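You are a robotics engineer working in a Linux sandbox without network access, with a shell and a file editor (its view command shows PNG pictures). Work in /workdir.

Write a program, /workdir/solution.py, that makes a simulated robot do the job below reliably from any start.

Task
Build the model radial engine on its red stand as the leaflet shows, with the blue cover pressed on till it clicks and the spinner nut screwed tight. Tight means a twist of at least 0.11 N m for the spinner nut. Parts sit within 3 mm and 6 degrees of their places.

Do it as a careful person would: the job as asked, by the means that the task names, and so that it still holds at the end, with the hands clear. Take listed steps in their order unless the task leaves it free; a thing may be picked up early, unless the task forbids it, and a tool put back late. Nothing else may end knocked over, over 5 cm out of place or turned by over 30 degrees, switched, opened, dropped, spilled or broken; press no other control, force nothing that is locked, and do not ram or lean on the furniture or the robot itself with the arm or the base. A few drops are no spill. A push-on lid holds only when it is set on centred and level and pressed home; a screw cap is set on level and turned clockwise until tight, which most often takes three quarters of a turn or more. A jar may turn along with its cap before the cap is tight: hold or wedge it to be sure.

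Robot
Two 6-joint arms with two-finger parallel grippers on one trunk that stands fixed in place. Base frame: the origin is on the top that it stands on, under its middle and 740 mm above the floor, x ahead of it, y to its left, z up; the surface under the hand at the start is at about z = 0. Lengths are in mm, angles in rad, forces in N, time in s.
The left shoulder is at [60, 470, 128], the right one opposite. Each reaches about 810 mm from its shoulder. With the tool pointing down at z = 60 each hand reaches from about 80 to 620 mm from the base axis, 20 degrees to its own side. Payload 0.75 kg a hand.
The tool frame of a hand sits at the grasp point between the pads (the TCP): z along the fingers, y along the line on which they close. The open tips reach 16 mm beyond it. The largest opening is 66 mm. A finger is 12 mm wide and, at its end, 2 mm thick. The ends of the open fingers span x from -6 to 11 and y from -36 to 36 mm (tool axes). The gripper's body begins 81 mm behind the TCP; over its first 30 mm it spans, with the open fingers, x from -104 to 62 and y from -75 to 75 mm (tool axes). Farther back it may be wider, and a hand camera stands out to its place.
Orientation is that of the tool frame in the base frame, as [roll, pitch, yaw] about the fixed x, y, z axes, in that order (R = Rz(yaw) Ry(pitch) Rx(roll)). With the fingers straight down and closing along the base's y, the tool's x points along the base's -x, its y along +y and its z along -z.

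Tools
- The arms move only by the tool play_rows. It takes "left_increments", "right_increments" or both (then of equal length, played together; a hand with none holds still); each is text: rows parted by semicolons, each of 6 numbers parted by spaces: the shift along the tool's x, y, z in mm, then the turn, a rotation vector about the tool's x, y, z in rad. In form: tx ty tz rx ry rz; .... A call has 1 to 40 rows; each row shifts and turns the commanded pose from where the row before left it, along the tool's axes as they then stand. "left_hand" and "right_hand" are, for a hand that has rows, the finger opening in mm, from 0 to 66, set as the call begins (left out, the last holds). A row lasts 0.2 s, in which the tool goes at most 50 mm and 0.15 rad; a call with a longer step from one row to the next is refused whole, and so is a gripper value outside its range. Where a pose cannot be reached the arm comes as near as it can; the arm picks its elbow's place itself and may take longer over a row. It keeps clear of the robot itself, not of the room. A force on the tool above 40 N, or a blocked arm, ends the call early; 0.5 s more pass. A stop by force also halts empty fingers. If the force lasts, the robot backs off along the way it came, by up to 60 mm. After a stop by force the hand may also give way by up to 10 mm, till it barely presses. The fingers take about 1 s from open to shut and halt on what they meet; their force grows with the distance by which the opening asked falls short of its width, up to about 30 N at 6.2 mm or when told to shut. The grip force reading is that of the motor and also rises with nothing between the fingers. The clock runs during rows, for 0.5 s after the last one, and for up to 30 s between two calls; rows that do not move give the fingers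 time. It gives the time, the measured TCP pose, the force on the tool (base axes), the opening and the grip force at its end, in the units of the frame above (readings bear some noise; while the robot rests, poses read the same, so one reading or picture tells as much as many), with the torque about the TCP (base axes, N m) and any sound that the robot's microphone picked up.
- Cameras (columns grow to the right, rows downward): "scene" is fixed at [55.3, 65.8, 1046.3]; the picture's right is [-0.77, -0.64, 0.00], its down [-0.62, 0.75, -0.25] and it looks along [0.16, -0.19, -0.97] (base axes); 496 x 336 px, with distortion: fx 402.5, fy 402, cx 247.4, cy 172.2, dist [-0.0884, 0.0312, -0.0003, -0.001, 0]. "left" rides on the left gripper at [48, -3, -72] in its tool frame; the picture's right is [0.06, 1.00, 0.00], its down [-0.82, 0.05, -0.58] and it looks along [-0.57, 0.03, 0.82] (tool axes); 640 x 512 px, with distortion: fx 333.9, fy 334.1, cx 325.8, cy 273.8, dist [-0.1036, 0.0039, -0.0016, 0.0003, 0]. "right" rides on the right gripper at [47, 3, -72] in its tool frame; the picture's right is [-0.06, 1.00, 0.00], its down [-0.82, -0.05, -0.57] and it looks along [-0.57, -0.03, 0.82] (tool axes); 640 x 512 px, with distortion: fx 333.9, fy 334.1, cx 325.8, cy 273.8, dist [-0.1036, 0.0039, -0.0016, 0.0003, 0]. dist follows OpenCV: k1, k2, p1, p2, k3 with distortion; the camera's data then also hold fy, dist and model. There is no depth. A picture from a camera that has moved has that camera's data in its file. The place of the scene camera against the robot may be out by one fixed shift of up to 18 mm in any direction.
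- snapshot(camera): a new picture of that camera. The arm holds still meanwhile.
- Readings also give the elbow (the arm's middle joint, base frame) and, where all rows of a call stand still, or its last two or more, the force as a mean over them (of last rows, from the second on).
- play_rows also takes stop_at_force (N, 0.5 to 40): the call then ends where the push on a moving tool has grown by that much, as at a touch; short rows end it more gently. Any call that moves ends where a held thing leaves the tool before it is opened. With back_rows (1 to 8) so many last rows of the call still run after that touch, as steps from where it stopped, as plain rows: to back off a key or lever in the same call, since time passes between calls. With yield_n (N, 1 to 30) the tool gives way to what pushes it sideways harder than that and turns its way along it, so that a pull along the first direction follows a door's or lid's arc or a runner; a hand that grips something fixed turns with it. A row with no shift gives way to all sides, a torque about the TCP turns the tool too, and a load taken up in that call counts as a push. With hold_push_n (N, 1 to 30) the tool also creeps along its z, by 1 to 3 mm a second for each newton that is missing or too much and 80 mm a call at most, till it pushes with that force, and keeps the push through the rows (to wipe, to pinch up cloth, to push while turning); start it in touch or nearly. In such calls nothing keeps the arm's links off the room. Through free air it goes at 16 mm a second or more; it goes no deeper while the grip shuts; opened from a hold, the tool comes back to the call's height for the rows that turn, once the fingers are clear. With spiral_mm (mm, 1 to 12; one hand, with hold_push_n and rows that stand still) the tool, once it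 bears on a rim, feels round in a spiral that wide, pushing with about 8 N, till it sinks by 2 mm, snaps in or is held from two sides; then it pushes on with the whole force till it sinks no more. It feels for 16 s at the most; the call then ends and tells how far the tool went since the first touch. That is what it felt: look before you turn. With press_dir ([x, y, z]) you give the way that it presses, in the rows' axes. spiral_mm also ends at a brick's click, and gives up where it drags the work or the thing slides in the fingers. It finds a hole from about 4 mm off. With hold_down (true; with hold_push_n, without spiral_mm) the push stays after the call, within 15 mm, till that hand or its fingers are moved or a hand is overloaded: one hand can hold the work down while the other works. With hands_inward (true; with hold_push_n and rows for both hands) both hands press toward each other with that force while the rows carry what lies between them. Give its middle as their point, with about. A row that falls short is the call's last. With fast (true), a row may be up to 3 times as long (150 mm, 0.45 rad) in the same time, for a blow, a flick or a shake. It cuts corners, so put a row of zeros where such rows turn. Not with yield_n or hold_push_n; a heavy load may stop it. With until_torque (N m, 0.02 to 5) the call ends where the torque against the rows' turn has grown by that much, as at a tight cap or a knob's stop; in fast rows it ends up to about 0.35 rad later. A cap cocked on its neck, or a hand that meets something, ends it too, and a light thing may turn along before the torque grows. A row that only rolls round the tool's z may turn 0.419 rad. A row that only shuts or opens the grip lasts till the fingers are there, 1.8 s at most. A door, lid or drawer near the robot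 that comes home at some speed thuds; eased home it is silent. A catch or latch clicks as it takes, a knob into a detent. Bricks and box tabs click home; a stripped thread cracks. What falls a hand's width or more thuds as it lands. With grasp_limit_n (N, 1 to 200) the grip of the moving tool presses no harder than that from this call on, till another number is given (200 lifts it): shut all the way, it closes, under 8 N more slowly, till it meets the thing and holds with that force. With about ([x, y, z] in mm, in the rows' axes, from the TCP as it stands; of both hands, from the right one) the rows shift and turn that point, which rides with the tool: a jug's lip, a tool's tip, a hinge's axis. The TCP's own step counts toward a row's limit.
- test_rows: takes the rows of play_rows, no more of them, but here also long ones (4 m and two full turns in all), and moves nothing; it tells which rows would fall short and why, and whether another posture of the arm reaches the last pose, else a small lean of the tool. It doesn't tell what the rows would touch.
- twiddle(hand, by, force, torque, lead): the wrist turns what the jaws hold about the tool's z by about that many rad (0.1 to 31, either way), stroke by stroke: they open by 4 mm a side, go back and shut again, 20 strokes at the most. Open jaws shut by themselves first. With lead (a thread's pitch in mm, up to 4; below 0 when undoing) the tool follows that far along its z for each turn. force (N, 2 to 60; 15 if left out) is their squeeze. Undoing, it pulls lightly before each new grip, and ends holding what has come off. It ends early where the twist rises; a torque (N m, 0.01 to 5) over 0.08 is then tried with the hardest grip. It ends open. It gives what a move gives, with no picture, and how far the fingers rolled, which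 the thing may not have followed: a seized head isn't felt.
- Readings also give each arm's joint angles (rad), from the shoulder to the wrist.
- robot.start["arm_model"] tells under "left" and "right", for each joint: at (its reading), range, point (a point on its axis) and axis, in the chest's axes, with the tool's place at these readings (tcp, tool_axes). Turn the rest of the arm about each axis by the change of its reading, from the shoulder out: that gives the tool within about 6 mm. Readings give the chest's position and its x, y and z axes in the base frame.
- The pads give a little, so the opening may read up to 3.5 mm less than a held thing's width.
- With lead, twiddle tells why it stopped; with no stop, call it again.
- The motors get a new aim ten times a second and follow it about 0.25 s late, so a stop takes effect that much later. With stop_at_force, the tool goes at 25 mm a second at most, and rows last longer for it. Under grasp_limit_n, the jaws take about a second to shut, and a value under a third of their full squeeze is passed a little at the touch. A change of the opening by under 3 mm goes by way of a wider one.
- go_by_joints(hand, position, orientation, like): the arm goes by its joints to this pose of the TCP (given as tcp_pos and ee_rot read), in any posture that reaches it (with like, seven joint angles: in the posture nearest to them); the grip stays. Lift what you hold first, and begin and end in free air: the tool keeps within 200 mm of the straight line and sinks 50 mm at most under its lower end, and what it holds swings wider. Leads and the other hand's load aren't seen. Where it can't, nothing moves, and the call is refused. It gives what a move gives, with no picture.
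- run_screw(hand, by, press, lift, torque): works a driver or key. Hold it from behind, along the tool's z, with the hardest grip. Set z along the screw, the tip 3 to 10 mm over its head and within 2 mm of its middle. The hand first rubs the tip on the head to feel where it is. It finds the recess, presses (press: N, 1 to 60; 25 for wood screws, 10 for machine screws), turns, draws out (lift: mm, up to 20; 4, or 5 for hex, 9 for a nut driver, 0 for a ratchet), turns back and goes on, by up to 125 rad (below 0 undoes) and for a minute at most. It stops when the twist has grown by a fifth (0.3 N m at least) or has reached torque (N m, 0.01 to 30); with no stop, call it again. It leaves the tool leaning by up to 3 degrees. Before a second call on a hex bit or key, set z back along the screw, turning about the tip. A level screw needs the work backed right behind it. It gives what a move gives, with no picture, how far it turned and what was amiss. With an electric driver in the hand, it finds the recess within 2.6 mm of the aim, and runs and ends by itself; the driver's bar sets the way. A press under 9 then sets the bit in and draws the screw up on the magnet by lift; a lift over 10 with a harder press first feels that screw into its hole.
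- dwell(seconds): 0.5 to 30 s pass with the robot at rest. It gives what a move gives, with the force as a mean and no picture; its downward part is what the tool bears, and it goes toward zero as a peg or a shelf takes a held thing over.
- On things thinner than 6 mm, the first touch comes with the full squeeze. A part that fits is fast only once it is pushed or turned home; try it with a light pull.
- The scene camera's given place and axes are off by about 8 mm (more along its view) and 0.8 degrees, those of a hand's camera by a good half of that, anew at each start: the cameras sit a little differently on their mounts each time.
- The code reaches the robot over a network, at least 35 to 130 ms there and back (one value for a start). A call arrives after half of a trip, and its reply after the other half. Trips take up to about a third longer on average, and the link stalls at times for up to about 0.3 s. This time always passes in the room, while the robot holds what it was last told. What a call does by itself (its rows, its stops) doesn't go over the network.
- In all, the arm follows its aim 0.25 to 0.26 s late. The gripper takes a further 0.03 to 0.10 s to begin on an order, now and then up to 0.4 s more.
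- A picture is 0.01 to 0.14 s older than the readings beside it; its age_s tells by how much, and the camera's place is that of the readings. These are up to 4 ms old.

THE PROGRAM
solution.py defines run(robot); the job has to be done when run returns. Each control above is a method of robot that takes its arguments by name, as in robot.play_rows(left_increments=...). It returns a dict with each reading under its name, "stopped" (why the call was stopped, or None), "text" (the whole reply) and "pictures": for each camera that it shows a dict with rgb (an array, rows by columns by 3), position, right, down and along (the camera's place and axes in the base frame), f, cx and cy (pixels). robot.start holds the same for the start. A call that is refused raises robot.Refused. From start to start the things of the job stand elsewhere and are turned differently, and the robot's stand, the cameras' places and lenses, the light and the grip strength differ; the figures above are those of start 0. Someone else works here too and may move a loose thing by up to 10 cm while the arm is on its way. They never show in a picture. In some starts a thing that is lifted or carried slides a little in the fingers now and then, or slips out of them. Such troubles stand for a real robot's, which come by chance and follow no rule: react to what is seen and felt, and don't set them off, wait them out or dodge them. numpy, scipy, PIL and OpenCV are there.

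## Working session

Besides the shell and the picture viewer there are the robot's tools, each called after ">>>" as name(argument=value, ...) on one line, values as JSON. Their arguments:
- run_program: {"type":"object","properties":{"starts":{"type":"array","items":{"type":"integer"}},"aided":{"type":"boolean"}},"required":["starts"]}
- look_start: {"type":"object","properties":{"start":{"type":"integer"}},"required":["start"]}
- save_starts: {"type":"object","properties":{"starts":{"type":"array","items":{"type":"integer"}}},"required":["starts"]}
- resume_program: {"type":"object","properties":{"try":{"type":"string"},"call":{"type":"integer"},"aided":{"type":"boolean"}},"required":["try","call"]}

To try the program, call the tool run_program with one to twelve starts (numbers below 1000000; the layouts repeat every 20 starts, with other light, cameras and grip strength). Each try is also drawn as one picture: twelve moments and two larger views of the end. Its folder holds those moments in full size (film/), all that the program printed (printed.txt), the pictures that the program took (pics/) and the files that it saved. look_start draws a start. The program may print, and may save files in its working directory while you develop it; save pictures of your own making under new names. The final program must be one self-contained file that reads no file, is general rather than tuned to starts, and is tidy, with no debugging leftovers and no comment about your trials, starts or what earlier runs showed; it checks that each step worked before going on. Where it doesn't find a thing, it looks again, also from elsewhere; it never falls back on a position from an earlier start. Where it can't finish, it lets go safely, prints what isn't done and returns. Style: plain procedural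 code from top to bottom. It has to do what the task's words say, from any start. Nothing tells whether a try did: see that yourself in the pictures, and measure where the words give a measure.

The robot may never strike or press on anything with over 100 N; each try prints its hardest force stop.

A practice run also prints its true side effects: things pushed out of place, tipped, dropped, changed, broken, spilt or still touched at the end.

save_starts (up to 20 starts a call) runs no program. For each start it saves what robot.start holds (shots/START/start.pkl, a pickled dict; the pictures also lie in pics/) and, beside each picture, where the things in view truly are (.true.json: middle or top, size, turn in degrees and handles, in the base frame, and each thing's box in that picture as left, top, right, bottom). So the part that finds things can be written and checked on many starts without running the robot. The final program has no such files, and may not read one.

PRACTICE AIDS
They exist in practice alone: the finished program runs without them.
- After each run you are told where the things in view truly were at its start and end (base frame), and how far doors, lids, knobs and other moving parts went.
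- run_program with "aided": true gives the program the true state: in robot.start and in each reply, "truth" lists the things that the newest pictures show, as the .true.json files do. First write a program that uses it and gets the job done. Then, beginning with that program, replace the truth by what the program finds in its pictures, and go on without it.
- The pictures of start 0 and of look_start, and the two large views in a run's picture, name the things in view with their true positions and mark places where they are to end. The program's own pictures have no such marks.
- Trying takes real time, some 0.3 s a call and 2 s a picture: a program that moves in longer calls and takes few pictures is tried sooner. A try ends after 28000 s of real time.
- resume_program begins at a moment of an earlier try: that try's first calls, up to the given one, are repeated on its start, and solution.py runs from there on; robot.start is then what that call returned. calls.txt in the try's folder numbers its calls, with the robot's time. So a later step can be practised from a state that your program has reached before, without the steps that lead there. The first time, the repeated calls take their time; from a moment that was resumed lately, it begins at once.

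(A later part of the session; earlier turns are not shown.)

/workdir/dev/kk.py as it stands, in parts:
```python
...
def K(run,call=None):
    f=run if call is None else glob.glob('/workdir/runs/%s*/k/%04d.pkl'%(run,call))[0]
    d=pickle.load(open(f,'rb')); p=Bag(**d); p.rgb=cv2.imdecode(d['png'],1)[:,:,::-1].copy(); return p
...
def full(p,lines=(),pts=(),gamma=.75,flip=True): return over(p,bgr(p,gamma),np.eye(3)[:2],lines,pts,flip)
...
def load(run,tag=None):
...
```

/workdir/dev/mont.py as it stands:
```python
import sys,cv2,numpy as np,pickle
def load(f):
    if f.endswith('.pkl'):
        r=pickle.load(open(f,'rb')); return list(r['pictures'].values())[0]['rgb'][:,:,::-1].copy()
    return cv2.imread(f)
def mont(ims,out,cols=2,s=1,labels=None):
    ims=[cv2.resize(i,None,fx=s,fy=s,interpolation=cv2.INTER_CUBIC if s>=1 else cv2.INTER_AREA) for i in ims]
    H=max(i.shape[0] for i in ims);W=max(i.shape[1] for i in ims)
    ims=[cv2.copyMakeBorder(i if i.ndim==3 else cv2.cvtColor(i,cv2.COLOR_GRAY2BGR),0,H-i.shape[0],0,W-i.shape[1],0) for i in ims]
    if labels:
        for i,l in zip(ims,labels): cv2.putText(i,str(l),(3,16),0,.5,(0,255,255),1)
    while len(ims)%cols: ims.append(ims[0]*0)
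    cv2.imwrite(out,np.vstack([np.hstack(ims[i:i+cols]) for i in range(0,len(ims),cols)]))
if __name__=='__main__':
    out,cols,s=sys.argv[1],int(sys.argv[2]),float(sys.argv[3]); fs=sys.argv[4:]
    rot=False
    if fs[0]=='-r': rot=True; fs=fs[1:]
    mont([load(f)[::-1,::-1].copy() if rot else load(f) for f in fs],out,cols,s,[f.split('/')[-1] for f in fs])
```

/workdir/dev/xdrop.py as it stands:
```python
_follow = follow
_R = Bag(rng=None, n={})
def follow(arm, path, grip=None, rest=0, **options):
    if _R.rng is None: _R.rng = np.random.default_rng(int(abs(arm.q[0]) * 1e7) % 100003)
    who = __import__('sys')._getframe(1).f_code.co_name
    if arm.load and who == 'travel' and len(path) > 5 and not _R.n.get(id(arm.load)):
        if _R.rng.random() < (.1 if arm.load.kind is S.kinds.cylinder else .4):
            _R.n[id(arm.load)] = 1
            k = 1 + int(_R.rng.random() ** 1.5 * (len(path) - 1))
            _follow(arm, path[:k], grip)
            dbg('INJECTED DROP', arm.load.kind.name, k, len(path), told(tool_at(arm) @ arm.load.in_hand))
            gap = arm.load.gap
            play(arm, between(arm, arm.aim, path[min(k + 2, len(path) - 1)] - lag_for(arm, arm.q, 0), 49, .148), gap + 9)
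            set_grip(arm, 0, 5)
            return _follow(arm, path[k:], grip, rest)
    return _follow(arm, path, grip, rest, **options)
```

>>> run_program(starts=[152,153,154,155,156,157,158,159], aided=true)

```text
start 152: the program ran to its end; ended at 699 s after 405 calls; force stops 0; side effects: none; picture: runs/031_start152/film.png
truly, at the start (base frame, mm): exhaust ring middle [401.0, -196.0, 23.0], turned -90.0 degrees; finned cylinder middle [437.0, 237.0, 25.0], turned -90.0 degrees; finned cylinder middle [279.0, 208.0, 25.0], turned 162.0 degrees; finned cylinder middle [204.0, 139.0, 25.0], turned 31.0 degrees; finned cylinder middle [432.0, 125.0, 25.0], turned 97.0 degrees; finned cylinder middle [203.0, 277.0, 25.0], turned -70.0 degrees; finned cylinder middle [153.0, 70.0, 12.0], turned 61.0 degrees; finned cylinder middle [351.0, 152.0, 25.0], turned 130.0 degrees; ignition ring middle [289.0, -232.0, 23.0], turned -90.0 degrees; gear housing middle [340.0, -297.0, 9.0], turned 130.0 degrees; wooden propeller middle [427.0, 319.0, 6.0], turned -5.0 degrees; hub spacer middle [223.0, -128.0, 22.0], turned -90.0 degrees; blue cover middle [154.0, -273.0, 10.0], turned -69.0 degrees; spinner nut middle [223.0, -184.0, 30.0], turned -90.0 degrees; crankcase middle [373.0, 0.0, 73.0], turned -90.0 degrees; engine project board middle [335.0, 0.0, 13.0], turned -90.0 degrees
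truly, at the end (base frame, mm): exhaust ring middle [373.0, 0.0, 38.0], turned 37.0 degrees; finned cylinder middle [361.0, 52.0, 59.0], turned 103.0 degrees; finned cylinder middle [406.0, -42.0, 59.0], turned -51.0 degrees; finned cylinder middle [406.0, 42.0, 59.0], turned 51.0 degrees; finned cylinder middle [477.0, 103.0, 21.0], turned -160.0 degrees; finned cylinder middle [427.0, 0.0, 59.0], turned 0.0 degrees; finned cylinder middle [361.0, -52.0, 59.0], turned -103.0 degrees; finned cylinder middle [325.0, 23.0, 59.0], turned 154.0 degrees; ignition ring middle [289.0, -232.0, 23.0], turned -90.0 degrees; gear housing middle [340.0, -297.0, 9.0], turned 130.0 degrees; wooden propeller middle [427.0, 319.0, 6.0], turned -5.0 degrees; hub spacer middle [223.0, -128.0, 22.0], turned -90.0 degrees; blue cover middle [154.0, -273.0, 10.0], turned -69.0 degrees; spinner nut middle [223.0, -184.0, 30.0], turned -90.0 degrees; red tape gun middle [369.0, -556.0, 29.0], turned 10.0 degrees; address label middle [360.0, -740.0, 75.0], turned -90.0 degrees
truly, parts that move: brown carton left top flap turns from 90 (shut) to 0 (open) degrees: 0 at the start, 0 to 0 on the way, 0 at the end
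Trying again: the exhaust ring slipped out of the fingers
Trying again: the finned cylinder slipped out of the fingers
Trying again: the finned cylinder is not where it was
Trying again: no hand can take the finned cylinder as it lies
Trying again: no hand can take the finned cylinder as it lies
Trying again: no hand can take the finned cylinder as it lies
Trying again: no hand can take the finned cylinder as it lies
Trying again: no hand can take the finned cylinder as it lies
Trying again: no hand can take the finned cylinder as it lies
Not done: no hand can take the finned cylinder as it lies. Parts not on the engine: finned cylinder, blue cover, ignition ring, gear housing, wooden propeller, hub spacer, spinner nut.

start 153: the program ran to its end; ended at 640 s after 379 calls; force stops 0; side effects: none; picture: runs/031_start153/film.png
truly, at the start (base frame, mm): exhaust ring middle [401.0, -246.0, 23.0], turned -90.0 degrees; finned cylinder middle [326.0, 166.0, 25.0], turned -174.0 degrees; finned cylinder middle [157.0, 51.0, 14.0], turned -49.0 degrees; finned cylinder middle [169.0, 126.0, 14.0], turned -10.0 degrees; finned cylinder middle [359.0, 278.0, 14.0], turned 34.0 degrees; finned cylinder middle [237.0, 245.0, 20.0], turned 129.0 degrees; finned cylinder middle [486.0, 250.0, 14.0], turned -178.0 degrees; finned cylinder middle [240.0, 51.0, 25.0], turned 123.0 degrees; ignition ring middle [289.0, -282.0, 23.0], turned -90.0 degrees; gear housing middle [231.0, -109.0, 20.0], turned 113.0 degrees; wooden propeller middle [165.0, -183.0, 6.0], turned 97.0 degrees; hub spacer middle [223.0, -178.0, 22.0], turned -90.0 degrees; blue cover middle [371.0, 96.0, 23.0], turned -76.0 degrees; spinner nut middle [223.0, -234.0,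 30.0], turned -90.0 degrees; crankcase middle [373.0, -50.0, 73.0], turned -90.0 degrees; engine project board middle [335.0, -50.0, 13.0], turned -90.0 degrees
truly, at the end (base frame, mm): exhaust ring middle [373.0, -50.0, 38.0], turned -124.0 degrees; finned cylinder middle [406.0, -8.0, 59.0], turned 51.0 degrees; finned cylinder middle [427.0, -50.0, 59.0], turned 0.0 degrees; finned cylinder middle [361.0, -102.0, 59.0], turned -103.0 degrees; finned cylinder middle [325.0, -27.0, 59.0], turned 154.0 degrees; finned cylinder middle [325.0, -73.0, 59.0], turned -154.0 degrees; finned cylinder middle [361.0, 2.0, 59.0], turned 103.0 degrees; finned cylinder middle [406.0, -92.0, 59.0], turned -51.0 degrees; ignition ring middle [289.0, -282.0, 23.0], turned -90.0 degrees; gear housing middle [231.0, -109.0, 20.0], turned 113.0 degrees; wooden propeller middle [165.0, -183.0, 6.0], turned 97.0 degrees; hub spacer middle [223.0, -178.0, 22.0], turned -90.0 degrees; blue cover middle [399.0, 79.0, 21.0], turned -94.0 degrees; spinner nut middle [223.0, -234.0, 30.0], turned -90.0 degrees; red tape gun middle [369.0, -606.0, 29.0], turned 10.0 degrees; address label middle [360.0, -790.0, 75.0], turned -90.0 degrees
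Trying again: the exhaust ring slipped out of the fingers
Trying again: the blue cover slipped out of the fingers
Trying again: no hand can take the blue cover as it lies
Trying again: no hand can take the blue cover as it lies
Trying again: no hand can take the blue cover as it lies
Trying again: no hand can take the blue cover as it lies
Trying again: no hand can take the blue cover as it lies
Trying again: no hand can take the blue cover as it lies
Not done: no hand can take the blue cover as it lies. Parts not on the engine: blue cover, ignition ring, gear housing, wooden propeller, hub spacer, spinner nut.

start 154: the program ran to its end; ended at 1235 s after 768 calls; force stops 0; side effects: none; picture: runs/031_start154/film.png
truly, at the start (base frame, mm): exhaust ring middle [351.0, -246.0, 23.0], turned -90.0 degrees; finned cylinder middle [272.0, 180.0, 25.0], turned 120.0 degrees; finned cylinder middle [413.0, 130.0, 25.0], turned 112.0 degrees; finned cylinder middle [451.0, 216.0, 14.0], turned 92.0 degrees; finned cylinder middle [118.0, 150.0, 14.0], turned 113.0 degrees; finned cylinder middle [396.0, 275.0, 14.0], turned 97.0 degrees; finned cylinder middle [290.0, 269.0, 14.0], turned 11.0 degrees; finned cylinder middle [398.0, 65.0, 25.0], turned -172.0 degrees; ignition ring middle [239.0, -282.0, 23.0], turned -90.0 degrees; wooden propeller middle [181.0, -2.0, 24.0], turned -90.0 degrees; hub spacer middle [173.0, -178.0, 22.0], turned -90.0 degrees; blue cover middle [287.0, -374.0, 10.0], turned -119.0 degrees; spinner nut middle [173.0, -234.0, 30.0], turned -90.0 degrees; crankcase middle [323.0, -50.0, 73.0], turned -90.0 degrees; engine project board middle [285.0, -50.0, 13.0], turned -90.0 degrees; engine leaflet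 middle [553.0, -45.0, 133.0], turned -90.0 degrees
truly, at the end (base frame, mm): exhaust ring middle [323.0, -50.0, 38.0], turned 33.0 degrees; finned cylinder middle [275.0, -73.0, 59.0], turned -155.0 degrees; finned cylinder middle [311.0, -102.0, 59.0], turned -104.0 degrees; finned cylinder middle [275.0, -26.0, 59.0], turned 154.0 degrees; finned cylinder middle [356.0, -92.0, 59.0], turned -52.0 degrees; finned cylinder middle [312.0, 2.0, 59.0], turned 102.0 degrees; finned cylinder middle [377.0, -51.0, 59.0], turned -1.0 degrees; finned cylinder middle [357.0, -9.0, 59.0], turned 51.0 degrees; ignition ring middle [323.0, -50.0, 78.0], turned 42.0 degrees; gear housing middle [323.0, -50.0, 96.0], turned -73.0 degrees; wooden propeller middle [323.0, -50.0, 113.0], turned 89.0 degrees; hub spacer middle [323.0, -51.0, 123.0], turned -93.0 degrees; blue cover middle [323.0, -50.0, 77.0], turned -113.0 degrees; spinner nut middle [323.0, -50.0, 139.0], turned -168.0 degrees; red tape gun middle [319.0, -606.0, 29.0], turned 10.0 degrees; address label middle [310.0, -790.0, 75.0], turned -90.0 degrees
Trying again: the blue cover is not where it was
Trying again: the ignition ring slipped out of the fingers
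Trying again: the wooden propeller slipped out of the fingers
Trying again: the hub spacer slipped out of the fingers
Trying again: the spinner nut slipped out of the fingers
The engine is built.

start 155: the program ran to its end; ended at 769 s after 418 calls; force stops 0; side effects: none; picture: runs/031_start155/film.png
truly, at the start (base frame, mm): exhaust ring middle [401.0, -146.0, 23.0], turned -90.0 degrees; finned cylinder middle [237.0, 346.0, 18.0], turned 61.0 degrees; finned cylinder middle [487.0, 353.0, 14.0], turned -156.0 degrees; finned cylinder middle [171.0, 79.0, 14.0], turned -64.0 degrees; finned cylinder middle [358.0, 369.0, 14.0], turned -161.0 degrees; finned cylinder middle [329.0, 155.0, 25.0], turned 156.0 degrees; finned cylinder middle [171.0, 165.0, 14.0], turned -109.0 degrees; finned cylinder middle [193.0, 347.0, 20.0], turned 112.0 degrees; ignition ring middle [289.0, -182.0, 23.0], turned -90.0 degrees; gear housing middle [186.0, -247.0, 9.0], turned -4.0 degrees; wooden propeller middle [231.0, 98.0, 24.0], turned -90.0 degrees; hub spacer middle [223.0, -78.0, 22.0], turned -90.0 degrees; blue cover middle [293.0, -86.0, 28.0], turned -90.0 degrees; spinner nut middle [223.0, -134.0, 30.0], turned -90.0 degrees; crankcase middle [373.0, 50.0, 73.0], turned -90.0 degrees; engine project board middle [335.0, 50.0, 13.0], turned -90.0 degrees
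truly, at the end (base frame, mm): exhaust ring middle [311.0, -72.0, 23.0], turned -120.0 degrees; finned cylinder middle [237.0, 346.0, 18.0], turned 61.0 degrees; finned cylinder middle [487.0, 353.0, 14.0], turned -156.0 degrees; finned cylinder middle [171.0, 79.0, 14.0], turned -64.0 degrees; finned cylinder middle [358.0, 369.0, 14.0], turned -161.0 degrees; finned cylinder middle [329.0, 155.0, 25.0], turned 156.0 degrees; finned cylinder middle [171.0, 165.0, 14.0], turned -109.0 degrees; finned cylinder middle [193.0, 347.0, 20.0], turned 112.0 degrees; ignition ring middle [289.0, -182.0, 23.0], turned -90.0 degrees; gear housing middle [186.0, -247.0, 9.0], turned -4.0 degrees; wooden propeller middle [231.0, 98.0, 24.0], turned -90.0 degrees; hub spacer middle [223.0, -78.0, 22.0], turned -90.0 degrees; blue cover middle [293.0, -86.0, 28.0], turned -89.0 degrees; spinner nut middle [223.0, -134.0, 30.0], turned -90.0 degrees; red tape gun middle [369.0, -506.0, 29.0], turned 10.0 degrees; address label middle [360.0, -690.0, 75.0], turned -90.0 degrees
truly, parts that move: brown carton left top flap turns from 90 (shut) to 0 (open) degrees: 0 at the start, 0 to 0 on the way, 0 at the end
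Trying again: the exhaust ring slipped out of the fingers
Trying again: the exhaust ring is nowhere to be seen
Trying again: the exhaust ring is nowhere to be seen
Trying again: the exhaust ring is nowhere to be seen
Trying again: the exhaust ring is nowhere to be seen
Trying again: the exhaust ring is nowhere to be seen
Trying again: the exhaust ring is nowhere to be seen
Not done: the exhaust ring is nowhere to be seen. Parts not on the engine: exhaust ring, finned cylinder, finned cylinder, finned cylinder, finned cylinder, finned cylinder, finned cylinder, finned cylinder, blue cover, ignition ring, gear housing, wooden propeller, hub spacer, spinner nut.

start 156: the program ran to its end; ended at 1375 s after 844 calls; force stops 0; side effects: none; picture: runs/031_start156/film.png
truly, at the start (base frame, mm): exhaust ring middle [401.0, -246.0, 23.0], turned -90.0 degrees; finned cylinder middle [386.0, 264.0, 14.0], turned -34.0 degrees; finned cylinder middle [405.0, 126.0, 27.0], turned -145.0 degrees; finned cylinder middle [242.0, 194.0, 25.0], turned -2.0 degrees; finned cylinder middle [155.0, 127.0, 12.0], turned 33.0 degrees; finned cylinder middle [240.0, 259.0, 14.0], turned 27.0 degrees; finned cylinder middle [472.0, 258.0, 14.0], turned -20.0 degrees; finned cylinder middle [159.0, 7.0, 14.0], turned 107.0 degrees; ignition ring middle [289.0, -282.0, 23.0], turned -90.0 degrees; gear housing middle [155.0, -206.0, 9.0], turned 68.0 degrees; wooden propeller middle [231.0, -2.0, 24.0], turned -90.0 degrees; hub spacer middle [223.0, -178.0, 22.0], turned -90.0 degrees; blue cover middle [293.0, -186.0, 28.0], turned -90.0 degrees; spinner nut middle [223.0, -234.0, 30.0], turned -90.0 degrees; crankcase middle [373.0, -50.0, 73.0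], turned -90.0 degrees; engine project board middle [335.0, -50.0, 13.0], turned -90.0 degrees
truly, at the end (base frame, mm): exhaust ring middle [373.0, -50.0, 38.0], turned 27.0 degrees; finned cylinder middle [407.0, -91.0, 59.0], turned -52.0 degrees; finned cylinder middle [325.0, -26.0, 59.0], turned 154.0 degrees; finned cylinder middle [361.0, -102.0, 59.0], turned -103.0 degrees; finned cylinder middle [325.0, -73.0, 59.0], turned -155.0 degrees; finned cylinder middle [407.0, -8.0, 59.0], turned 51.0 degrees; finned cylinder middle [362.0, 3.0, 59.0], turned 103.0 degrees; finned cylinder middle [427.0, -50.0, 59.0], turned 0.0 degrees; ignition ring middle [373.0, -49.0, 78.0], turned -174.0 degrees; gear housing middle [373.0, -50.0, 96.0], turned 83.0 degrees; wooden propeller middle [373.0, -49.0, 113.0], turned 90.0 degrees; hub spacer middle [373.0, -49.0, 123.0], turned -46.0 degrees; blue cover middle [373.0, -50.0, 77.0], turned -89.0 degrees; spinner nut middle [373.0, -50.0, 139.0], turned 172.0 degrees; red tape gun middle [369.0, -606.0, 29.0], turned 10.0 degrees; address label middle [360.0, -790.0, 75.0], turned -90.0 degrees
Trying again: the finned cylinder slipped out of the fingers
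Trying again: the finned cylinder slipped out of the fingers
Trying again: the finned cylinder slipped out of the fingers
Trying again: the finned cylinder has shifted
Trying again: the fingers did not get round the finned cylinder
Trying again: the fingers did not get round the finned cylinder
Trying again: the spinner nut slipped out of the fingers
The engine is built.

start 157: the program ran to its end; ended at 1575 s after 941 calls; force stops 0; side effects: re plate on the floor; picture: runs/031_start157/film.png
truly, at the start (base frame, mm): exhaust ring middle [401.0, -246.0, 23.0], turned -90.0 degrees; finned cylinder middle [357.0, 283.0, 14.0], turned -107.0 degrees; finned cylinder middle [472.0, 271.0, 14.0], turned -25.0 degrees; finned cylinder middle [342.0, 206.0, 25.0], turned -4.0 degrees; finned cylinder middle [157.0, 211.0, 14.0], turned -33.0 degrees; finned cylinder middle [365.0, 90.0, 25.0], turned 59.0 degrees; finned cylinder middle [416.0, 199.0, 25.0], turned 141.0 degrees; finned cylinder middle [299.0, 102.0, 25.0], turned -90.0 degrees; ignition ring middle [289.0, -282.0, 23.0], turned -90.0 degrees; gear housing middle [133.0, -298.0, 9.0], turned 15.0 degrees; wooden propeller middle [231.0, -2.0, 24.0], turned -90.0 degrees; hub spacer middle [223.0, -178.0, 22.0], turned -90.0 degrees; blue cover middle [322.0, -360.0, 16.0], turned 96.0 degrees; spinner nut middle [223.0, -234.0, 30.0], turned -90.0 degrees; crankcase middle [373.0, -50.0, 73.0], turned -90.0 degrees; engine project board middle [335.0, -50.0, 13.0], turned -90.0 degrees
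truly, at the end (base frame, mm): exhaust ring middle [373.0, -50.0, 38.0], turned -86.0 degrees; finned cylinder middle [407.0, -8.0, 59.0], turned 51.0 degrees; finned cylinder middle [362.0, -102.0, 59.0], turned -103.0 degrees; finned cylinder middle [325.0, -27.0, 59.0], turned 154.0 degrees; finned cylinder middle [361.0, 2.0, 59.0], turned 103.0 degrees; finned cylinder middle [427.0, -50.0, 59.0], turned 0.0 degrees; finned cylinder middle [325.0, -73.0, 59.0], turned -154.0 degrees; finned cylinder middle [407.0, -91.0, 59.0], turned -51.0 degrees; ignition ring middle [374.0, -49.0, 78.0], turned -98.0 degrees; gear housing middle [373.0, -49.0, 96.0], turned -113.0 degrees; wooden propeller middle [373.0, -50.0, 113.0], turned 90.0 degrees; blue cover middle [373.0, -50.0, 77.0], turned 14.0 degrees; spinner nut middle [223.0, -234.0, 30.0], turned -90.0 degrees; red tape gun middle [369.0, -606.0, 29.0], turned 10.0 degrees; address label middle [360.0, -790.0, 75.0], turned -90.0 degrees; crankcase middle [373.0, -50.0, 73.0], turned -90.0 degrees
truly, parts that move: brown carton left top flap turns from 90 (shut) to 0 (open) degrees: 0 at the start, 0 to 0 on the way, 0 at the end
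Trying again: the finned cylinder slipped out of the fingers
Trying again: the blue cover slipped out of the fingers
Trying again: the hub spacer slipped out of the fingers
Trying again: the hub spacer is nowhere to be seen
Trying again: the hub spacer is nowhere to be seen
Trying again: the hub spacer is nowhere to be seen
Trying again: the hub spacer is nowhere to be seen
Trying again: the hub spacer is nowhere to be seen
Trying again: the hub spacer is not where it was
Not done: the hub spacer is nowhere to be seen. Parts not on the engine: hub spacer, spinner nut.

start 158: the program ran to its end; ended at 1668 s after 984 calls; force stops 0; side effects: none; picture: runs/031_start158/film.png
truly, at the start (base frame, mm): exhaust ring middle [351.0, -196.0, 23.0], turned -90.0 degrees; finned cylinder middle [473.0, 274.0, 14.0], turned -115.0 degrees; finned cylinder middle [281.0, 239.0, 25.0], turned -55.0 degrees; finned cylinder middle [181.0, 315.0, 12.0], turned -31.0 degrees; finned cylinder middle [111.0, -19.0, 14.0], turned -99.0 degrees; finned cylinder middle [406.0, 127.0, 25.0], turned -148.0 degrees; finned cylinder middle [370.0, 303.0, 18.0], turned 122.0 degrees; finned cylinder middle [192.0, 132.0, 25.0], turned -82.0 degrees; ignition ring middle [239.0, -232.0, 23.0], turned -90.0 degrees; gear housing middle [91.0, -103.0, 9.0], turned -60.0 degrees; wooden propeller middle [98.0, 169.0, 6.0], turned -88.0 degrees; hub spacer middle [173.0, -128.0, 22.0], turned -90.0 degrees; blue cover middle [159.0, -274.0, 23.0], turned -52.0 degrees; spinner nut middle [173.0, -184.0, 30.0], turned -90.0 degrees; crankcase middle [323.0, 0.0, 73.0], turned -90.0 degrees; engine project board middle [285.0, 0.0, 13.0], turned -90.0 degrees
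truly, at the end (base frame, mm): exhaust ring middle [323.0, 0.0, 38.0], turned 94.0 degrees; finned cylinder middle [311.0, -52.0, 59.0], turned -103.0 degrees; finned cylinder middle [311.0, 52.0, 59.0], turned 103.0 degrees; finned cylinder middle [275.0, -24.0, 59.0], turned -154.0 degrees; finned cylinder middle [275.0, 23.0, 59.0], turned 154.0 degrees; finned cylinder middle [377.0, 0.0, 59.0], turned 0.0 degrees; finned cylinder middle [356.0, -42.0, 59.0], turned -51.0 degrees; finned cylinder middle [357.0, 42.0, 59.0], turned 51.0 degrees; ignition ring middle [323.0, 0.0, 78.0], turned -95.0 degrees; gear housing middle [323.0, 0.0, 96.0], turned -27.0 degrees; wooden propeller middle [274.0, 9.0, 77.0], turned 78.0 degrees; hub spacer middle [173.0, -128.0, 22.0], turned -90.0 degrees; blue cover middle [323.0, 0.0, 77.0], turned 173.0 degrees; spinner nut middle [173.0, -184.0, 30.0], turned -90.0 degrees; red tape gun middle [319.0, -556.0, 29.0], turned 10.0 degrees; address label middle [310.0, -740.0, 75.0], turned -90.0 degrees
truly, parts that move: brown carton left top flap turns from 90 (shut) to 0 (open) degrees: 0 at the start, 0 to 0 on the way, 0 at the end
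Trying again: the finned cylinder is not where it was
Trying again: the fingers did not get round the finned cylinder
Trying again: the finned cylinder does not get into a grip that seats it
Trying again: the blue cover slipped out of the fingers
Trying again: the wooden propeller slipped out of the fingers
Trying again: the wooden propeller is nowhere to be seen
Trying again: the wooden propeller is nowhere to be seen
Trying again: the wooden propeller is nowhere to be seen
Trying again: the wooden propeller is nowhere to be seen
Trying again: the wooden propeller is nowhere to be seen
Trying again: the wooden propeller is nowhere to be seen
Not done: the wooden propeller is nowhere to be seen. Parts not on the engine: wooden propeller, hub spacer, spinner nut.

start 159: the program ran to its end; ended at 1292 s after 776 calls; force stops 0; side effects: none; picture: runs/031_start159/film.png
truly, at the start (base frame, mm): exhaust ring middle [401.0, -146.0, 23.0], turned -90.0 degrees; finned cylinder middle [462.0, 254.0, 25.0], turned 88.0 degrees; finned cylinder middle [269.0, 372.0, 14.0], turned -33.0 degrees; finned cylinder middle [273.0, 275.0, 25.0], turned -149.0 degrees; finned cylinder middle [367.0, 180.0, 25.0], turned 133.0 degrees; finned cylinder middle [144.0, 200.0, 14.0], turned 161.0 degrees; finned cylinder middle [474.0, 358.0, 14.0], turned -57.0 degrees; finned cylinder middle [260.0, 184.0, 25.0], turned -47.0 degrees; ignition ring middle [289.0, -182.0, 23.0], turned -90.0 degrees; gear housing middle [143.0, -144.0, 9.0], turned -71.0 degrees; wooden propeller middle [302.0, -244.0, 6.0], turned -1.0 degrees; hub spacer middle [223.0, -78.0, 22.0], turned -90.0 degrees; blue cover middle [166.0, 26.0, 16.0], turned 20.0 degrees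; spinner nut middle [223.0, -134.0, 30.0], turned -90.0 degrees; crankcase middle [373.0, 50.0, 73.0], turned -90.0 degrees; engine project board middle [335.0, 50.0, 13.0], turned -90.0 degrees
truly, at the end (base frame, mm): exhaust ring middle [373.0, 50.0, 38.0], turned -90.0 degrees; finned cylinder middle [324.0, 27.0, 59.0], turned -155.0 degrees; finned cylinder middle [361.0, 102.0, 59.0], turned 102.0 degrees; finned cylinder middle [426.0, 49.0, 59.0], turned 0.0 degrees; finned cylinder middle [325.0, 73.0, 59.0], turned 154.0 degrees; finned cylinder middle [361.0, -2.0, 59.0], turned -103.0 degrees; finned cylinder middle [406.0, 8.0, 59.0], turned -52.0 degrees; finned cylinder middle [406.0, 91.0, 59.0], turned 51.0 degrees; ignition ring middle [372.0, 50.0, 78.0], turned -100.0 degrees; gear housing middle [373.0, 50.0, 96.0], turned 132.0 degrees; wooden propeller middle [372.0, 50.0, 113.0], turned -91.0 degrees; hub spacer middle [372.0, 50.0, 123.0], turned -3.0 degrees; blue cover middle [373.0, 50.0, 77.0], turned -101.0 degrees; spinner nut middle [373.0, 50.0, 139.0], turned -57.0 degrees; red tape gun middle [369.0, -506.0, 29.0], turned 10.0 degrees; address label middle [360.0, -690.0, 75.0], turned -90.0 degrees
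truly, parts that move: brown carton left top flap turns from 90 (shut) to 0 (open) degrees: 0 at the start, 0 to 0 on the way, 0 at the end
Trying again: the finned cylinder slipped out of the fingers
Trying again: the blue cover slipped out of the fingers
Trying again: the spinner nut slipped out of the fingers
The engine is built.
```

```bash
cd /workdir; for s in 152 153 154 155 156 157 158 159; do echo == $s; awk '/INJECTED/{print substr($0,1,110); f=1; next} f&&/MOVE|TROUBLE.*(nowhere|no hand)|ON /{print "      " substr($0,1,175); if (/MOVE|TROUBLE/) f=0}' runs/031_start$s/dbg.txt; done
```

```text
== 152
[59  114] INJECTED DROP exhaust ring 20 51 (-72.2 -61.2 120.4 | -0.4 -16.2 87.6)
      [64  119]    ON exhaust ring (-0.6 -1.5 2.4 | -6.0 4.2 -0.9) 0.27 0.32 [0.15] T:-64 -64 -10 z31 y-162 t16 E0 0 0
      [70  127] MOVE right exhaust ring (-63.0 -63.7 26.2 | 8.8 -12.6 -4.4) seat 0.1 grip (3.1 -58.2 14.8 | 10.0 -0.0 -0.0)
[144  249] INJECTED DROP finned cylinder 7 10 (39.3 51.1 106.3 | -1.9 -1.3 57.6)
      [150  261]    ON finned cylinder (-0.0 0.2 -1.6 | 1.9 0.8 -5.7) 0.18 0.17 [0.07 0.07] T:+21 -41 +0 z59 y0 t2 E0 0 0
      [157  274] MOVE left finned cylinder (-168.8 139.0 23.0 | -0.0 -0.0 30.5) seat 0.1 grip (-3.4 0.0 10.5 | 0.0 8.0 0.0)
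== 153
[56  102] INJECTED DROP exhaust ring 9 52 (-30.3 -124.9 114.9 | 5.8 -10.6 149.9)
      [64  111] MOVE right exhaust ring (-13.2 -129.8 14.5 | -0.0 0.0 -0.4) seat 2.6 grip (-3.1 -58.6 16.8 | 10.0 0.0 180.0)
[316  549] INJECTED DROP blue cover 14 39 (4.4 101.9 144.6 | -3.3 -20.4 -22.2)
      [322  560]    ON blue cover (-1.4 -2.4 0.9 | -5.1 3.4 -0.4) 0.30 0.19 [0.13 0.09 0.09] T:+27 +130 -57 z21 y-94 t180 E0 0 0
      [338  585] TROUBLE no hand can take the blue cover as it lies 
== 154
[367  636] INJECTED DROP ignition ring 3 23 (-65.3 -195.1 70.3 | 2.3 -0.2 113.6)
      [378  650] MOVE right ignition ring (-64.4 -193.1 11.0 | -0.0 0.0 3.2) seat 1.5 grip (3.1 0.0 17.6 | 0.0 -0.0 0.0)
[454  763] INJECTED DROP wooden propeller 3 37 (-99.3 40.0 98.2 | 5.0 -0.6 84.6)
      [459  769]    ON wooden propeller (-0.4 0.5 -4.4 | -2.0 2.4 0.8) 0.28 0.11 [0.09 0.07] T:-96 +40 -92 z17 y-95 t0 E0 0 0
      [468  780] MOVE right wooden propeller (-96.4 40.0 11.0 | 0.0 -0.0 85.0) seat 1.6 grip (8.1 2.1 18.2 | -4.9 19.4 14.3)
[504  848] INJECTED DROP hub spacer 6 15 (-80.9 -50.8 111.0 | 1.3 -0.9 155.8)
      [509  854]    ON hub spacer (0.3 -0.5 -4.1 | -3.1 -1.1 0.1) 0.31 0.08 [0.09 0.08] T:-62 -42 -96 z23 y-79 t54 E0 0 0
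      [518  867] MOVE right hub spacer (-65.9 -47.1 22.4 | -37.6 84.2 37.6) park (-140.0 -30.0 22.4 | -46.7 -80.9 -46.7) 8.6 grip (10.2 0.0 -3.0 | 0.0 110.0 0.0)
[592 1000] INJECTED DROP spinner nut 1 18 (-139.1 -169.0 64.6 | 1.4 -0.4 150.3)
      [603 1015] MOVE right spinner nut (-138.0 -166.9 11.0 | 0.0 0.0 -2.8) seat 0.8 grip (3.1 0.0 17.5 | 0.0 -0.0 0.0)
== 155
[56  100] INJECTED DROP exhaust ring 12 41 (-50.7 -121.5 126.9 | 8.3 -10.3 138.4)
      [106  182] TROUBLE the exhaust ring is nowhere to be seen 
== 156
[141  266] INJECTED DROP finned cylinder 4 24 (15.9 280.2 69.7 | -3.1 -2.5 -51.1)
      [152  282] MOVE left finned cylinder (13.1 247.1 23.0 | 0.0 0.0 -62.8) park (-80.0 90.0 23.0 | 0.0 0.0 -150.0) 1.6 grip (-3.4 0.0 10.5 | 0.0 8.0 0.0)
[319  571] INJECTED DROP finned cylinder 1 16 (23.9 166.0 68.2 | 1.5 -3.3 -148.1)
      [327  580] MOVE left finned cylinder (29.8 158.1 23.0 | -0.0 0.0 -124.9) seat 0.1 grip (-3.4 0.0 10.5 | 0.0 8.0 0.0)
[659 1110] INJECTED DROP spinner nut 1 19 (-136.7 -166.7 64.9 | 1.9 0.4 153.1)
      [670 1127] MOVE right spinner nut (-133.7 -162.3 11.0 | 0.0 0.0 -1.7) seat 0.8 grip (3.1 0.0 17.5 | 0.0 -0.0 0.0)
== 157
[332  557] INJECTED DROP finned cylinder 1 9 (-82.6 83.4 78.4 | 2.0 -0.7 -179.1)
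      [341  574] MOVE left finned cylinder (-52.2 77.6 23.0 | -0.0 -0.0 -167.7) park (-80.0 90.0 23.0 | 0.0 0.0 180.0) 2.9 grip (0.0 -8.4 14.0 | 20.0 -0.0 -90.0)
[401  672] INJECTED DROP blue cover 2 26 (-30.0 -284.2 58.1 | 11.5 -2.2 87.6)
      [412  686] MOVE right blue cover (-29.4 -292.0 8.0 | 14.0 -0.2 0.7) seat 0.3 grip (5.8 0.0 25.6 | 0.0 10.0 0.0)
[556  908] INJECTED DROP hub spacer 8 17 (-60.9 -36.8 124.5 | 1.3 -2.0 140.8)
      [561  914]    ON hub spacer (0.0 -0.6 -3.5 | -3.2 -0.1 -0.0) 0.28 0.12 [0.1 0.1] T:-578 +483 -855 z-736 y114 t0 E0 0 0
      [615 1001] TROUBLE the hub spacer is nowhere to be seen 
== 158
[459  755] INJECTED DROP blue cover 19 36 (-70.2 -98.3 136.7 | 6.2 -11.1 -9.4)
      [465  765]    ON blue cover (-0.2 1.7 -0.9 | 2.0 0.1 2.5) 0.28 0.19 [0.12 0.05 0.09] T:-68 -95 -55 z21 y-160 t0 E0 0 0
      [478  786] MOVE right blue cover (-68.3 -93.5 11.0 | 0.0 0.0 -2.6) seat 0.0 grip (3.1 0.0 25.5 | 0.0 -0.0 0.0)
[619 1000] INJECTED DROP wooden propeller 27 34 (-39.5 3.4 158.5 | -2.4 -1.4 62.2)
      [625 1011]    ON wooden propeller (0.3 -0.5 3.2 | -0.9 0.9 -0.4) 0.12 0.06 [0.03 0.03] T:-50 +9 -39 z77 y78 t12 E0 0 0
      [672 1094] TROUBLE the wooden propeller is nowhere to be seen 
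== 159
[247  420] INJECTED DROP finned cylinder 19 56 (63.2 133.9 90.5 | -4.8 -11.0 -6.5)
      [255  431] MOVE left finned cylinder (-5.3 130.0 23.0 | 0.0 -0.0 133.1) seat 1.4 grip (-0.7 -1.5 8.7 | 8.9 24.3 4.4)
[361  638] INJECTED DROP blue cover 28 43 (-68.2 -21.6 133.4 | -13.5 0.2 -139.0)
      [366  644]    ON blue cover (1.8 1.4 1.4 | 4.3 -3.8 -1.2) 0.29 0.20 [0.13 0.07 0.09] T:-281 +25 -69 z10 y-160 t0 E0 0 0
      [398  700] MOVE left blue cover (-279.2 26.6 0.0 | 0.0 -0.0 -4.5) seat 0.0 grip (3.1 0.0 25.5 | 0.0 -0.0 0.0)
[582 1010] INJECTED DROP spinner nut 3 15 (-102.2 -148.5 82.2 | -0.4 0.1 82.9)
      [594 1030] MOVE right spinner nut (-101.3 -149.7 11.0 | -0.0 0.0 3.5) seat 1.5 grip (8.4 0.0 17.2 | 0.0 20.0 0.0)
```

```bash
cd /workdir; grep -E "spot|TROUBLE|MOVE" runs/031_start152/dbg.txt | tail -8 | cut -c1-170; echo; grep -B7 -A3 -E "did not get round|has shifted" runs/031_start156/dbg.txt | sed -e 's/grid.*//' | cut -c1-190; echo;  grep -E "MOVE|TROUBLE|place|at grip|STATE" runs/031_start158/dbg.txt | awk '/did not get round/{f=1} {a[NR]=$0} f&&!s{s=NR} END{for(i=s-4;i<s+24;i++) print substr(a[i],1,200)}'
```

```text
[385  671]   spot finned cylinder [ 98.72 101.11  37.39] 0.52 0.60 0.78 (104.6 102.7 22.5 | 28.3 -165.5 5.0)
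[385  671] TROUBLE no hand can take the finned cylinder as it lies 
[391  678]   spot finned cylinder [98.72 99.11 37.39] 0.50 0.61 0.81 (104.7 102.6 22.4 | 28.2 -165.5 5.0)
[391  678] TROUBLE no hand can take the finned cylinder as it lies 
[397  686]   spot finned cylinder [96.72 99.11 37.39] 0.48 0.59 0.82 (104.5 102.8 22.9 | 27.9 -166.0 5.7)
[397  686] TROUBLE no hand can take the finned cylinder as it lies 
[403  694]   spot finned cylinder [100.72  99.11  37.39] 0.52 0.61 0.82 (104.7 102.8 22.6 | 28.1 -165.4 4.1)
[403  694] TROUBLE no hand can take the finned cylinder as it lies 

[404  705]    at grip [-0.15 -0.15 -0.46]
[405  707]    shut 56.4 32.9
[409  712]    in hand SLID (0.1 -0.3 0.5 | -0.5 6.4 -2.7) 0.54 0.85 [0.41 0.5 ] w 56.4 T:+0 +0 +1 z54 y150 t90 E0 0 0
[413  724]    in hand  (-0.3 -0.0 -0.2 | -1.0 -0.6 -0.4) 0.61 0.75 [0.53 0.53] w 56.4 T:+1 +0 -1 z58 y-37 t8 E0 0 0
[420  734]    place finned cylinder (-79.7 88.1 23.0 | 2.1 -1.8 -28.0) moved (-0.2 -1.9 0.0 | 2.1 -1.8 2.2) 0.55 0.66 T:+1 +1 -0 z25 y-37 t0 E0 0 0
[420  734] MOVE right finned cylinder (-79.7 88.1 23.0 | 2.1 -1.8 -28.0) seat 0.8 grip (-3.4 0.0 10.5 | 0.0 8.0 0.0)
[424  747]    place finned cylinder (-79.2 89.0 22.8 | -0.5 -1.0 -36.9) moved (0.4 0.9 -0.3 | -2.4 1.0 -9.0) 0.65 0.94 T:+0 -0 +0 z25 y-37 t0 E0 0 0
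[424  747] TROUBLE the finned cylinder has shifted 
[425  750] MOVE right finned cylinder (-79.2 89.0 22.8 | -0.5 -1.0 -36.9) seat 0.9 grip (-3.4 -1.8 10.3 | 9.9 8.1 1.4)
[428  753]    place finned cylinder (-78.9 88.9 22.3 | -1.3 -1.9 -37.0) moved (0.3 -0.1 -0.5 | -0.8 -0.9 -0.1) 0.59 0.91 T:+0 -0 +1 z25 y-37 t0 E0 0 0
[434  761]    unsettled [ 6.99 -0.34  0.31  0.85  0.06 -0.81]
[434  761]    at grip [ 5.83 -3.89  0.2 ]
[434  761] TROUBLE the fingers did not get round the finned cylinder 
[435  763] MOVE right finned cylinder (-78.9 88.9 22.3 | -1.3 -1.9 -37.0) seat 2.5 grip (-2.0 0.0 9.7 | 0.0 16.0 0.0)
[438  766]    place finned cylinder (-79.3 89.0 23.0 | -0.6 -1.1 -36.7) moved (-0.4 0.1 0.7 | 0.7 0.8 0.3) 0.65 0.91 T:+1 -0 +0 z25 y-37 t0 E0 0 0
[441  770]    unsettled [-2.02  0.39 -4.42 -0.93 -0.64 -0.81]
[445  775]    unsettled [-1.66 -0.97 -3.91 -0.46  0.07 -1.04]
[445  775]    at grip [ 0.27  1.78 -3.96]
[445  775] TROUBLE the fingers did not get round the finned cylinder 
[446  777] MOVE right finned cylinder (-79.3 89.0 23.0 | -0.6 -1.1 -36.7) seat 4.4 grip (-6.5 -2.0 11.2 | 9.9 -8.1 -1.4)
[449  780]    place finned cylinder (-79.5 89.1 23.0 | -0.6 0.0 -36.8) moved (-0.2 0.1 0.0 | -0.0 1.1 -0.1) 0.59 0.84 T:+1 -0 -0 z25 y-37 t0 E0 0 0
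[455  788]    unsettled [ 0.56 -0.97  2.66 -0.27 -0.75 -0.27]

[268  437] STATE cylinder 4 cpu 55
[268  437] MOVE left finned cylinder (-143.2 313.8 12.2 | -87.5 24.9 -24.9) park (-140.0 180.0 23.0 | 0.0 0.0 -90.0) 4.5 grip (0.0 -12.3 10.7 | 46.7 -46.7 80.9)
[272  449]    place finned cylinder (-144.0 313.5 10.8 | -89.3 23.4 -26.7) moved (-0.8 -0.3 -1.4 | -2.4 -1.5 -0.1) 0.50 0.81 T:+1 -0 +1 z12 y-31 t90
[275  453]    at grip [ -0.68  -1.14 -14.42]
[275  453] TROUBLE the fingers did not get round the finned cylinder 
[276  455] MOVE left finned cylinder (-144.0 313.5 10.8 | -89.3 23.4 -26.7) park (-140.0 180.0 23.2 | -52.4 90.7 -90.7) 7.6 grip (0.0 -16.0 -3.1 | 69.3 69.3 -69.3)
[280  464]    place finned cylinder (-143.5 313.6 11.3 | -89.1 19.5 -28.1) moved (0.6 0.1 0.6 | -0.5 -3.3 1.6) 0.57 0.82 T:+1 -0 +1 z12 y-31 t90
[282  468]    at grip [ 0.43  0.42 -0.19]
[297  490]    place finned cylinder (-139.4 179.8 21.4 | -56.4 90.9 -92.3) moved (-0.3 0.7 -1.8 | -2.5 2.8 0.1) 0.54 0.91 T:+1 -2 +2 z23 y-120 t90 E0 0 0
[297  490] MOVE left finned cylinder (-139.4 179.8 21.4 | -56.4 90.9 -92.3) park (-140.0 180.0 23.2 | -52.4 90.7 -90.7) 7.6 grip (0.0 -16.0 3.1 | 69.3 -69.3 69.3)
[300  499]    place finned cylinder (-138.3 179.1 21.6 | -56.2 92.8 -93.1) moved (1.1 -0.6 0.2 | 0.1 0.9 -1.7) 0.54 0.88 T:-1 -1 +1 z23 y-120 t90 E0 0 0
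[302  503]    at grip [-0.4   0.08 -0.47]
[317  522]    place finned cylinder (-140.0 179.5 21.5 | -56.0 90.6 -94.4) moved (-0.3 -0.3 -1.7 | -3.8 2.5 -1.0) 0.60 0.92 T:-1 -1 +1 z23 y-120 t90 E0 0 0
[317  522] MOVE left finned cylinder (-140.0 179.5 21.5 | -56.0 90.6 -94.4) park (-140.0 180.0 23.2 | -52.4 90.7 -90.7) 7.6 grip (0.0 -16.0 -3.1 | 69.3 69.3 -69.3)
[320  530]    place finned cylinder (-140.9 180.1 21.1 | -55.0 90.1 -93.1) moved (-0.8 0.6 -0.4 | 1.1 -1.0 0.8) 0.53 0.89 T:-0 -1 +2 z23 y-120 t90 E0 0 0
[322  534]    at grip [-0.52 -0.46  0.09]
[337  552]    place finned cylinder (-138.9 179.3 22.3 | -57.2 90.4 -93.1) moved (0.6 -0.4 -0.9 | -3.5 3.1 0.0) 0.51 0.92 T:-0 -2 +1 z23 y-120 t90 E0 0 0
[337  552] MOVE left finned cylinder (-138.9 179.3 22.3 | -57.2 90.4 -93.1) park (-140.0 180.0 23.2 | -52.4 90.7 -90.7) 7.6 grip (0.0 -16.0 3.1 | 69.3 -69.3 69.3)
[340  561]    place finned cylinder (-138.1 178.8 21.7 | -56.3 93.0 -94.0) moved (0.8 -0.5 -0.5 | 0.5 0.8 -2.3) 0.55 0.87 T:-1 -1 +1 z23 y-120 t90 E0 0 0
[344  566]    at grip [ 0.69 -0.08 -0.24]
[359  584]    place finned cylinder (-140.2 176.7 21.7 | -56.7 88.9 -90.9) moved (-0.5 -1.9 -1.5 | -2.3 1.8 2.2) 0.61 0.93 T:-1 -1 +1 z23 y-117 t90 E0 0 0
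[359  584] MOVE left finned cylinder (-140.2 176.7 21.7 | -56.7 88.9 -90.9) park (-140.0 180.0 23.2 | -52.4 90.7 -90.7) 7.6 grip (0.0 -16.0 -3.1 | 69.3 69.3 -69.3)
[362  593]    place finned cylinder (-141.1 177.0 21.4 | -58.2 88.9 -90.4) moved (-0.9 0.4 -0.3 | -0.3 1.0 0.7) 0.54 0.91 T:+0 -1 +2 z23 y-117 t90 E0 0 0
[364  597]    at grip [ 0.27  0.84 -0.03]
[379  616]    place finned cylinder (-140.0 179.9 21.4 | -55.3 90.9 -91.9) moved (-0.2 0.7 -1.8 | -1.8 2.1 0.1) 0.55 0.91 T:+0 -2 +2 z23 y-120 t90 E0 0 0
[379  616] TROUBLE the finned cylinder does not get into a grip that seats it 
[379  616] MOVE left finned cylinder (-140.0 179.9 21.4 | -55.3 90.9 -91.9) park (-140.0 180.0 23.2 | -52.4 90.7 -90.7) 7.6 grip (0.0 -16.0 3.1 | 69.3 -69.3 69.3)
[382  624]    place finned cylinder (-139.0 179.2 21.4 | -56.2 90.1 -93.0) moved (1.1 -0.7 0.0 | -1.2 0.1 0.2) 0.56 0.88 T:-1 -1 +2 z23 y-120 t90 E0 0 0
```

```bash
cd /workdir; cat > /tmp/g.py <<'E'
from kk import *
def show(r,a,b,arm):
    log,aims=pickle.load(open('/workdir/runs/%s/log.pkl'%r,'rb'))
    for l in log:
        if a<=l[0]<=b and l[2]==arm:
            aim=aims[l[0]][int(arm=='right')]
            print(l[0],l[3][:5],(l[5]*1e3).round(),'lag',((l[5]-aim)*1e3).round(),'F',l[6][:3].round(),l[7])
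show('031_start156',428,446,'right')
show('031_start158',272,276,'left')
ims=[]
for r,c in (('031_start156',428),('031_start156',438),('031_start158',272),('031_start158',280)):
    p=K(r,c); ims.append(full(p))
mont(ims,'/workdir/v/a.png',2,.9)
E
./py /tmp/g.py
```

```text
429 play_ [1084.  639. 1223.  158. 1093. 1761.] lag [-7. 11. 14.  1. -2. -1.] F [ -9. -18.   0.] 35.1
430 go_by [1084.  638. 1223.  170. 1106. 1746.] lag [-0. 28.  5. -3. -1.  2.] F [ 0.  0. -2.] 35.1
431 play_ [1099.  666. 1227.  162. 1061. 1761.] lag [ 4.  0. -3.  3.  7.  1.] F [-3. -2.  7.] 35.1
432 go_by [1104.  672. 1227.  132. 1053. 1781.] lag [ 5. -2.  5.  1.  4.  0.] F [-5. -6.  6.] 35.1
433 go_by [1107.  674. 1229.  120. 1051. 1787.] lag [  2.  -2.   7.   3. -10.  -6.] F [-2.  0.  6.] 35.1
434 go_by [1105.  675. 1226.  150. 1070. 1761.] lag [ 18.  26.   3. -12.   5.   8.] F [-9. -5. -1.] 35.1
435 play_ [1098.  600. 1217.  148. 1147. 1765.] lag [ 3. 42. 20. -1. -9.  3.] F [ 2.  3. -8.] 35.1
436 play_ [1005.  760.  945.  328. 1423. 1681.] lag [ 3.  0. 21. -5. -2. -1.] F [-15. -23.  -3.] 35.1
437 dwell [1005.  762.  942.  327. 1425. 1681.] lag [ 3.  2. 18. -5.  0. -1.] F [-12. -20.  -3.] 35.1
439 play_ [1006.  772.  981.  336. 1365. 1643.] lag [ -8.   1.  -5. -18.   1. -18.] F [16. 18. 15.] 35.1
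440 go_by [1003.  771.  977.  353. 1376. 1638.] lag [ -3.  24.   2. -18.  -0. -34.] F [-1. -5. -1.] 35.1
441 go_by [1000.  770.  976.  366. 1376. 1639.] lag [ -3.  24.   6. -16.  -1. -33.] F [ -4. -11.  -4.] 35.1
442 play_ [1020.  792. 1007.  344. 1315. 1633.] lag [ -6.  -3.  -8.  -4.   3. -40.] F [12. 16. 12.] 35.1
443 go_by [1018.  796.  999.  348. 1325. 1639.] lag [ -1.  -5.  -2. -15.   2. -43.] F [ -8. -15.   7.] 35.1
444 go_by [1018.  798.  995.  349. 1327. 1642.] lag [  0. -10.   2. -20.  -2. -41.] F [-5. -9.  9.] 35.1
445 go_by [1017.  798.  995.  353. 1327. 1642.] lag [ -1. -17.   6. -21.  -6. -44.] F [ -7. -14.  10.] 35.1
446 play_ [ 995.  763.  932.  347. 1424. 1674.] lag [ 4. 50. 16. -1. -6.  1.] F [-1. -2. -8.] 35.1
273 play_ [-275. -256. 2659. -621.  969. -880.] lag [ 1. -1. -2.  5. -2. -7.] F [3. 2. 8.] 65.8
274 play_ [-297. -235. 2667. -641.  937. -871.] lag [0. 0. 0. 0. 0. 0.] F [3. 2. 9.] 65.8
275 play_ [-297. -234. 2667. -640.  937. -872.] lag [-0.  1.  0.  1.  1. -0.] F [2. 2. 8.] 65.8
276 play_ [-191. -341. 2598. -544. 1118. -911.] lag [ 107. -107.  -69.   96.  181.  -39.] F [ -1.  -2. -12.] 65.8
```

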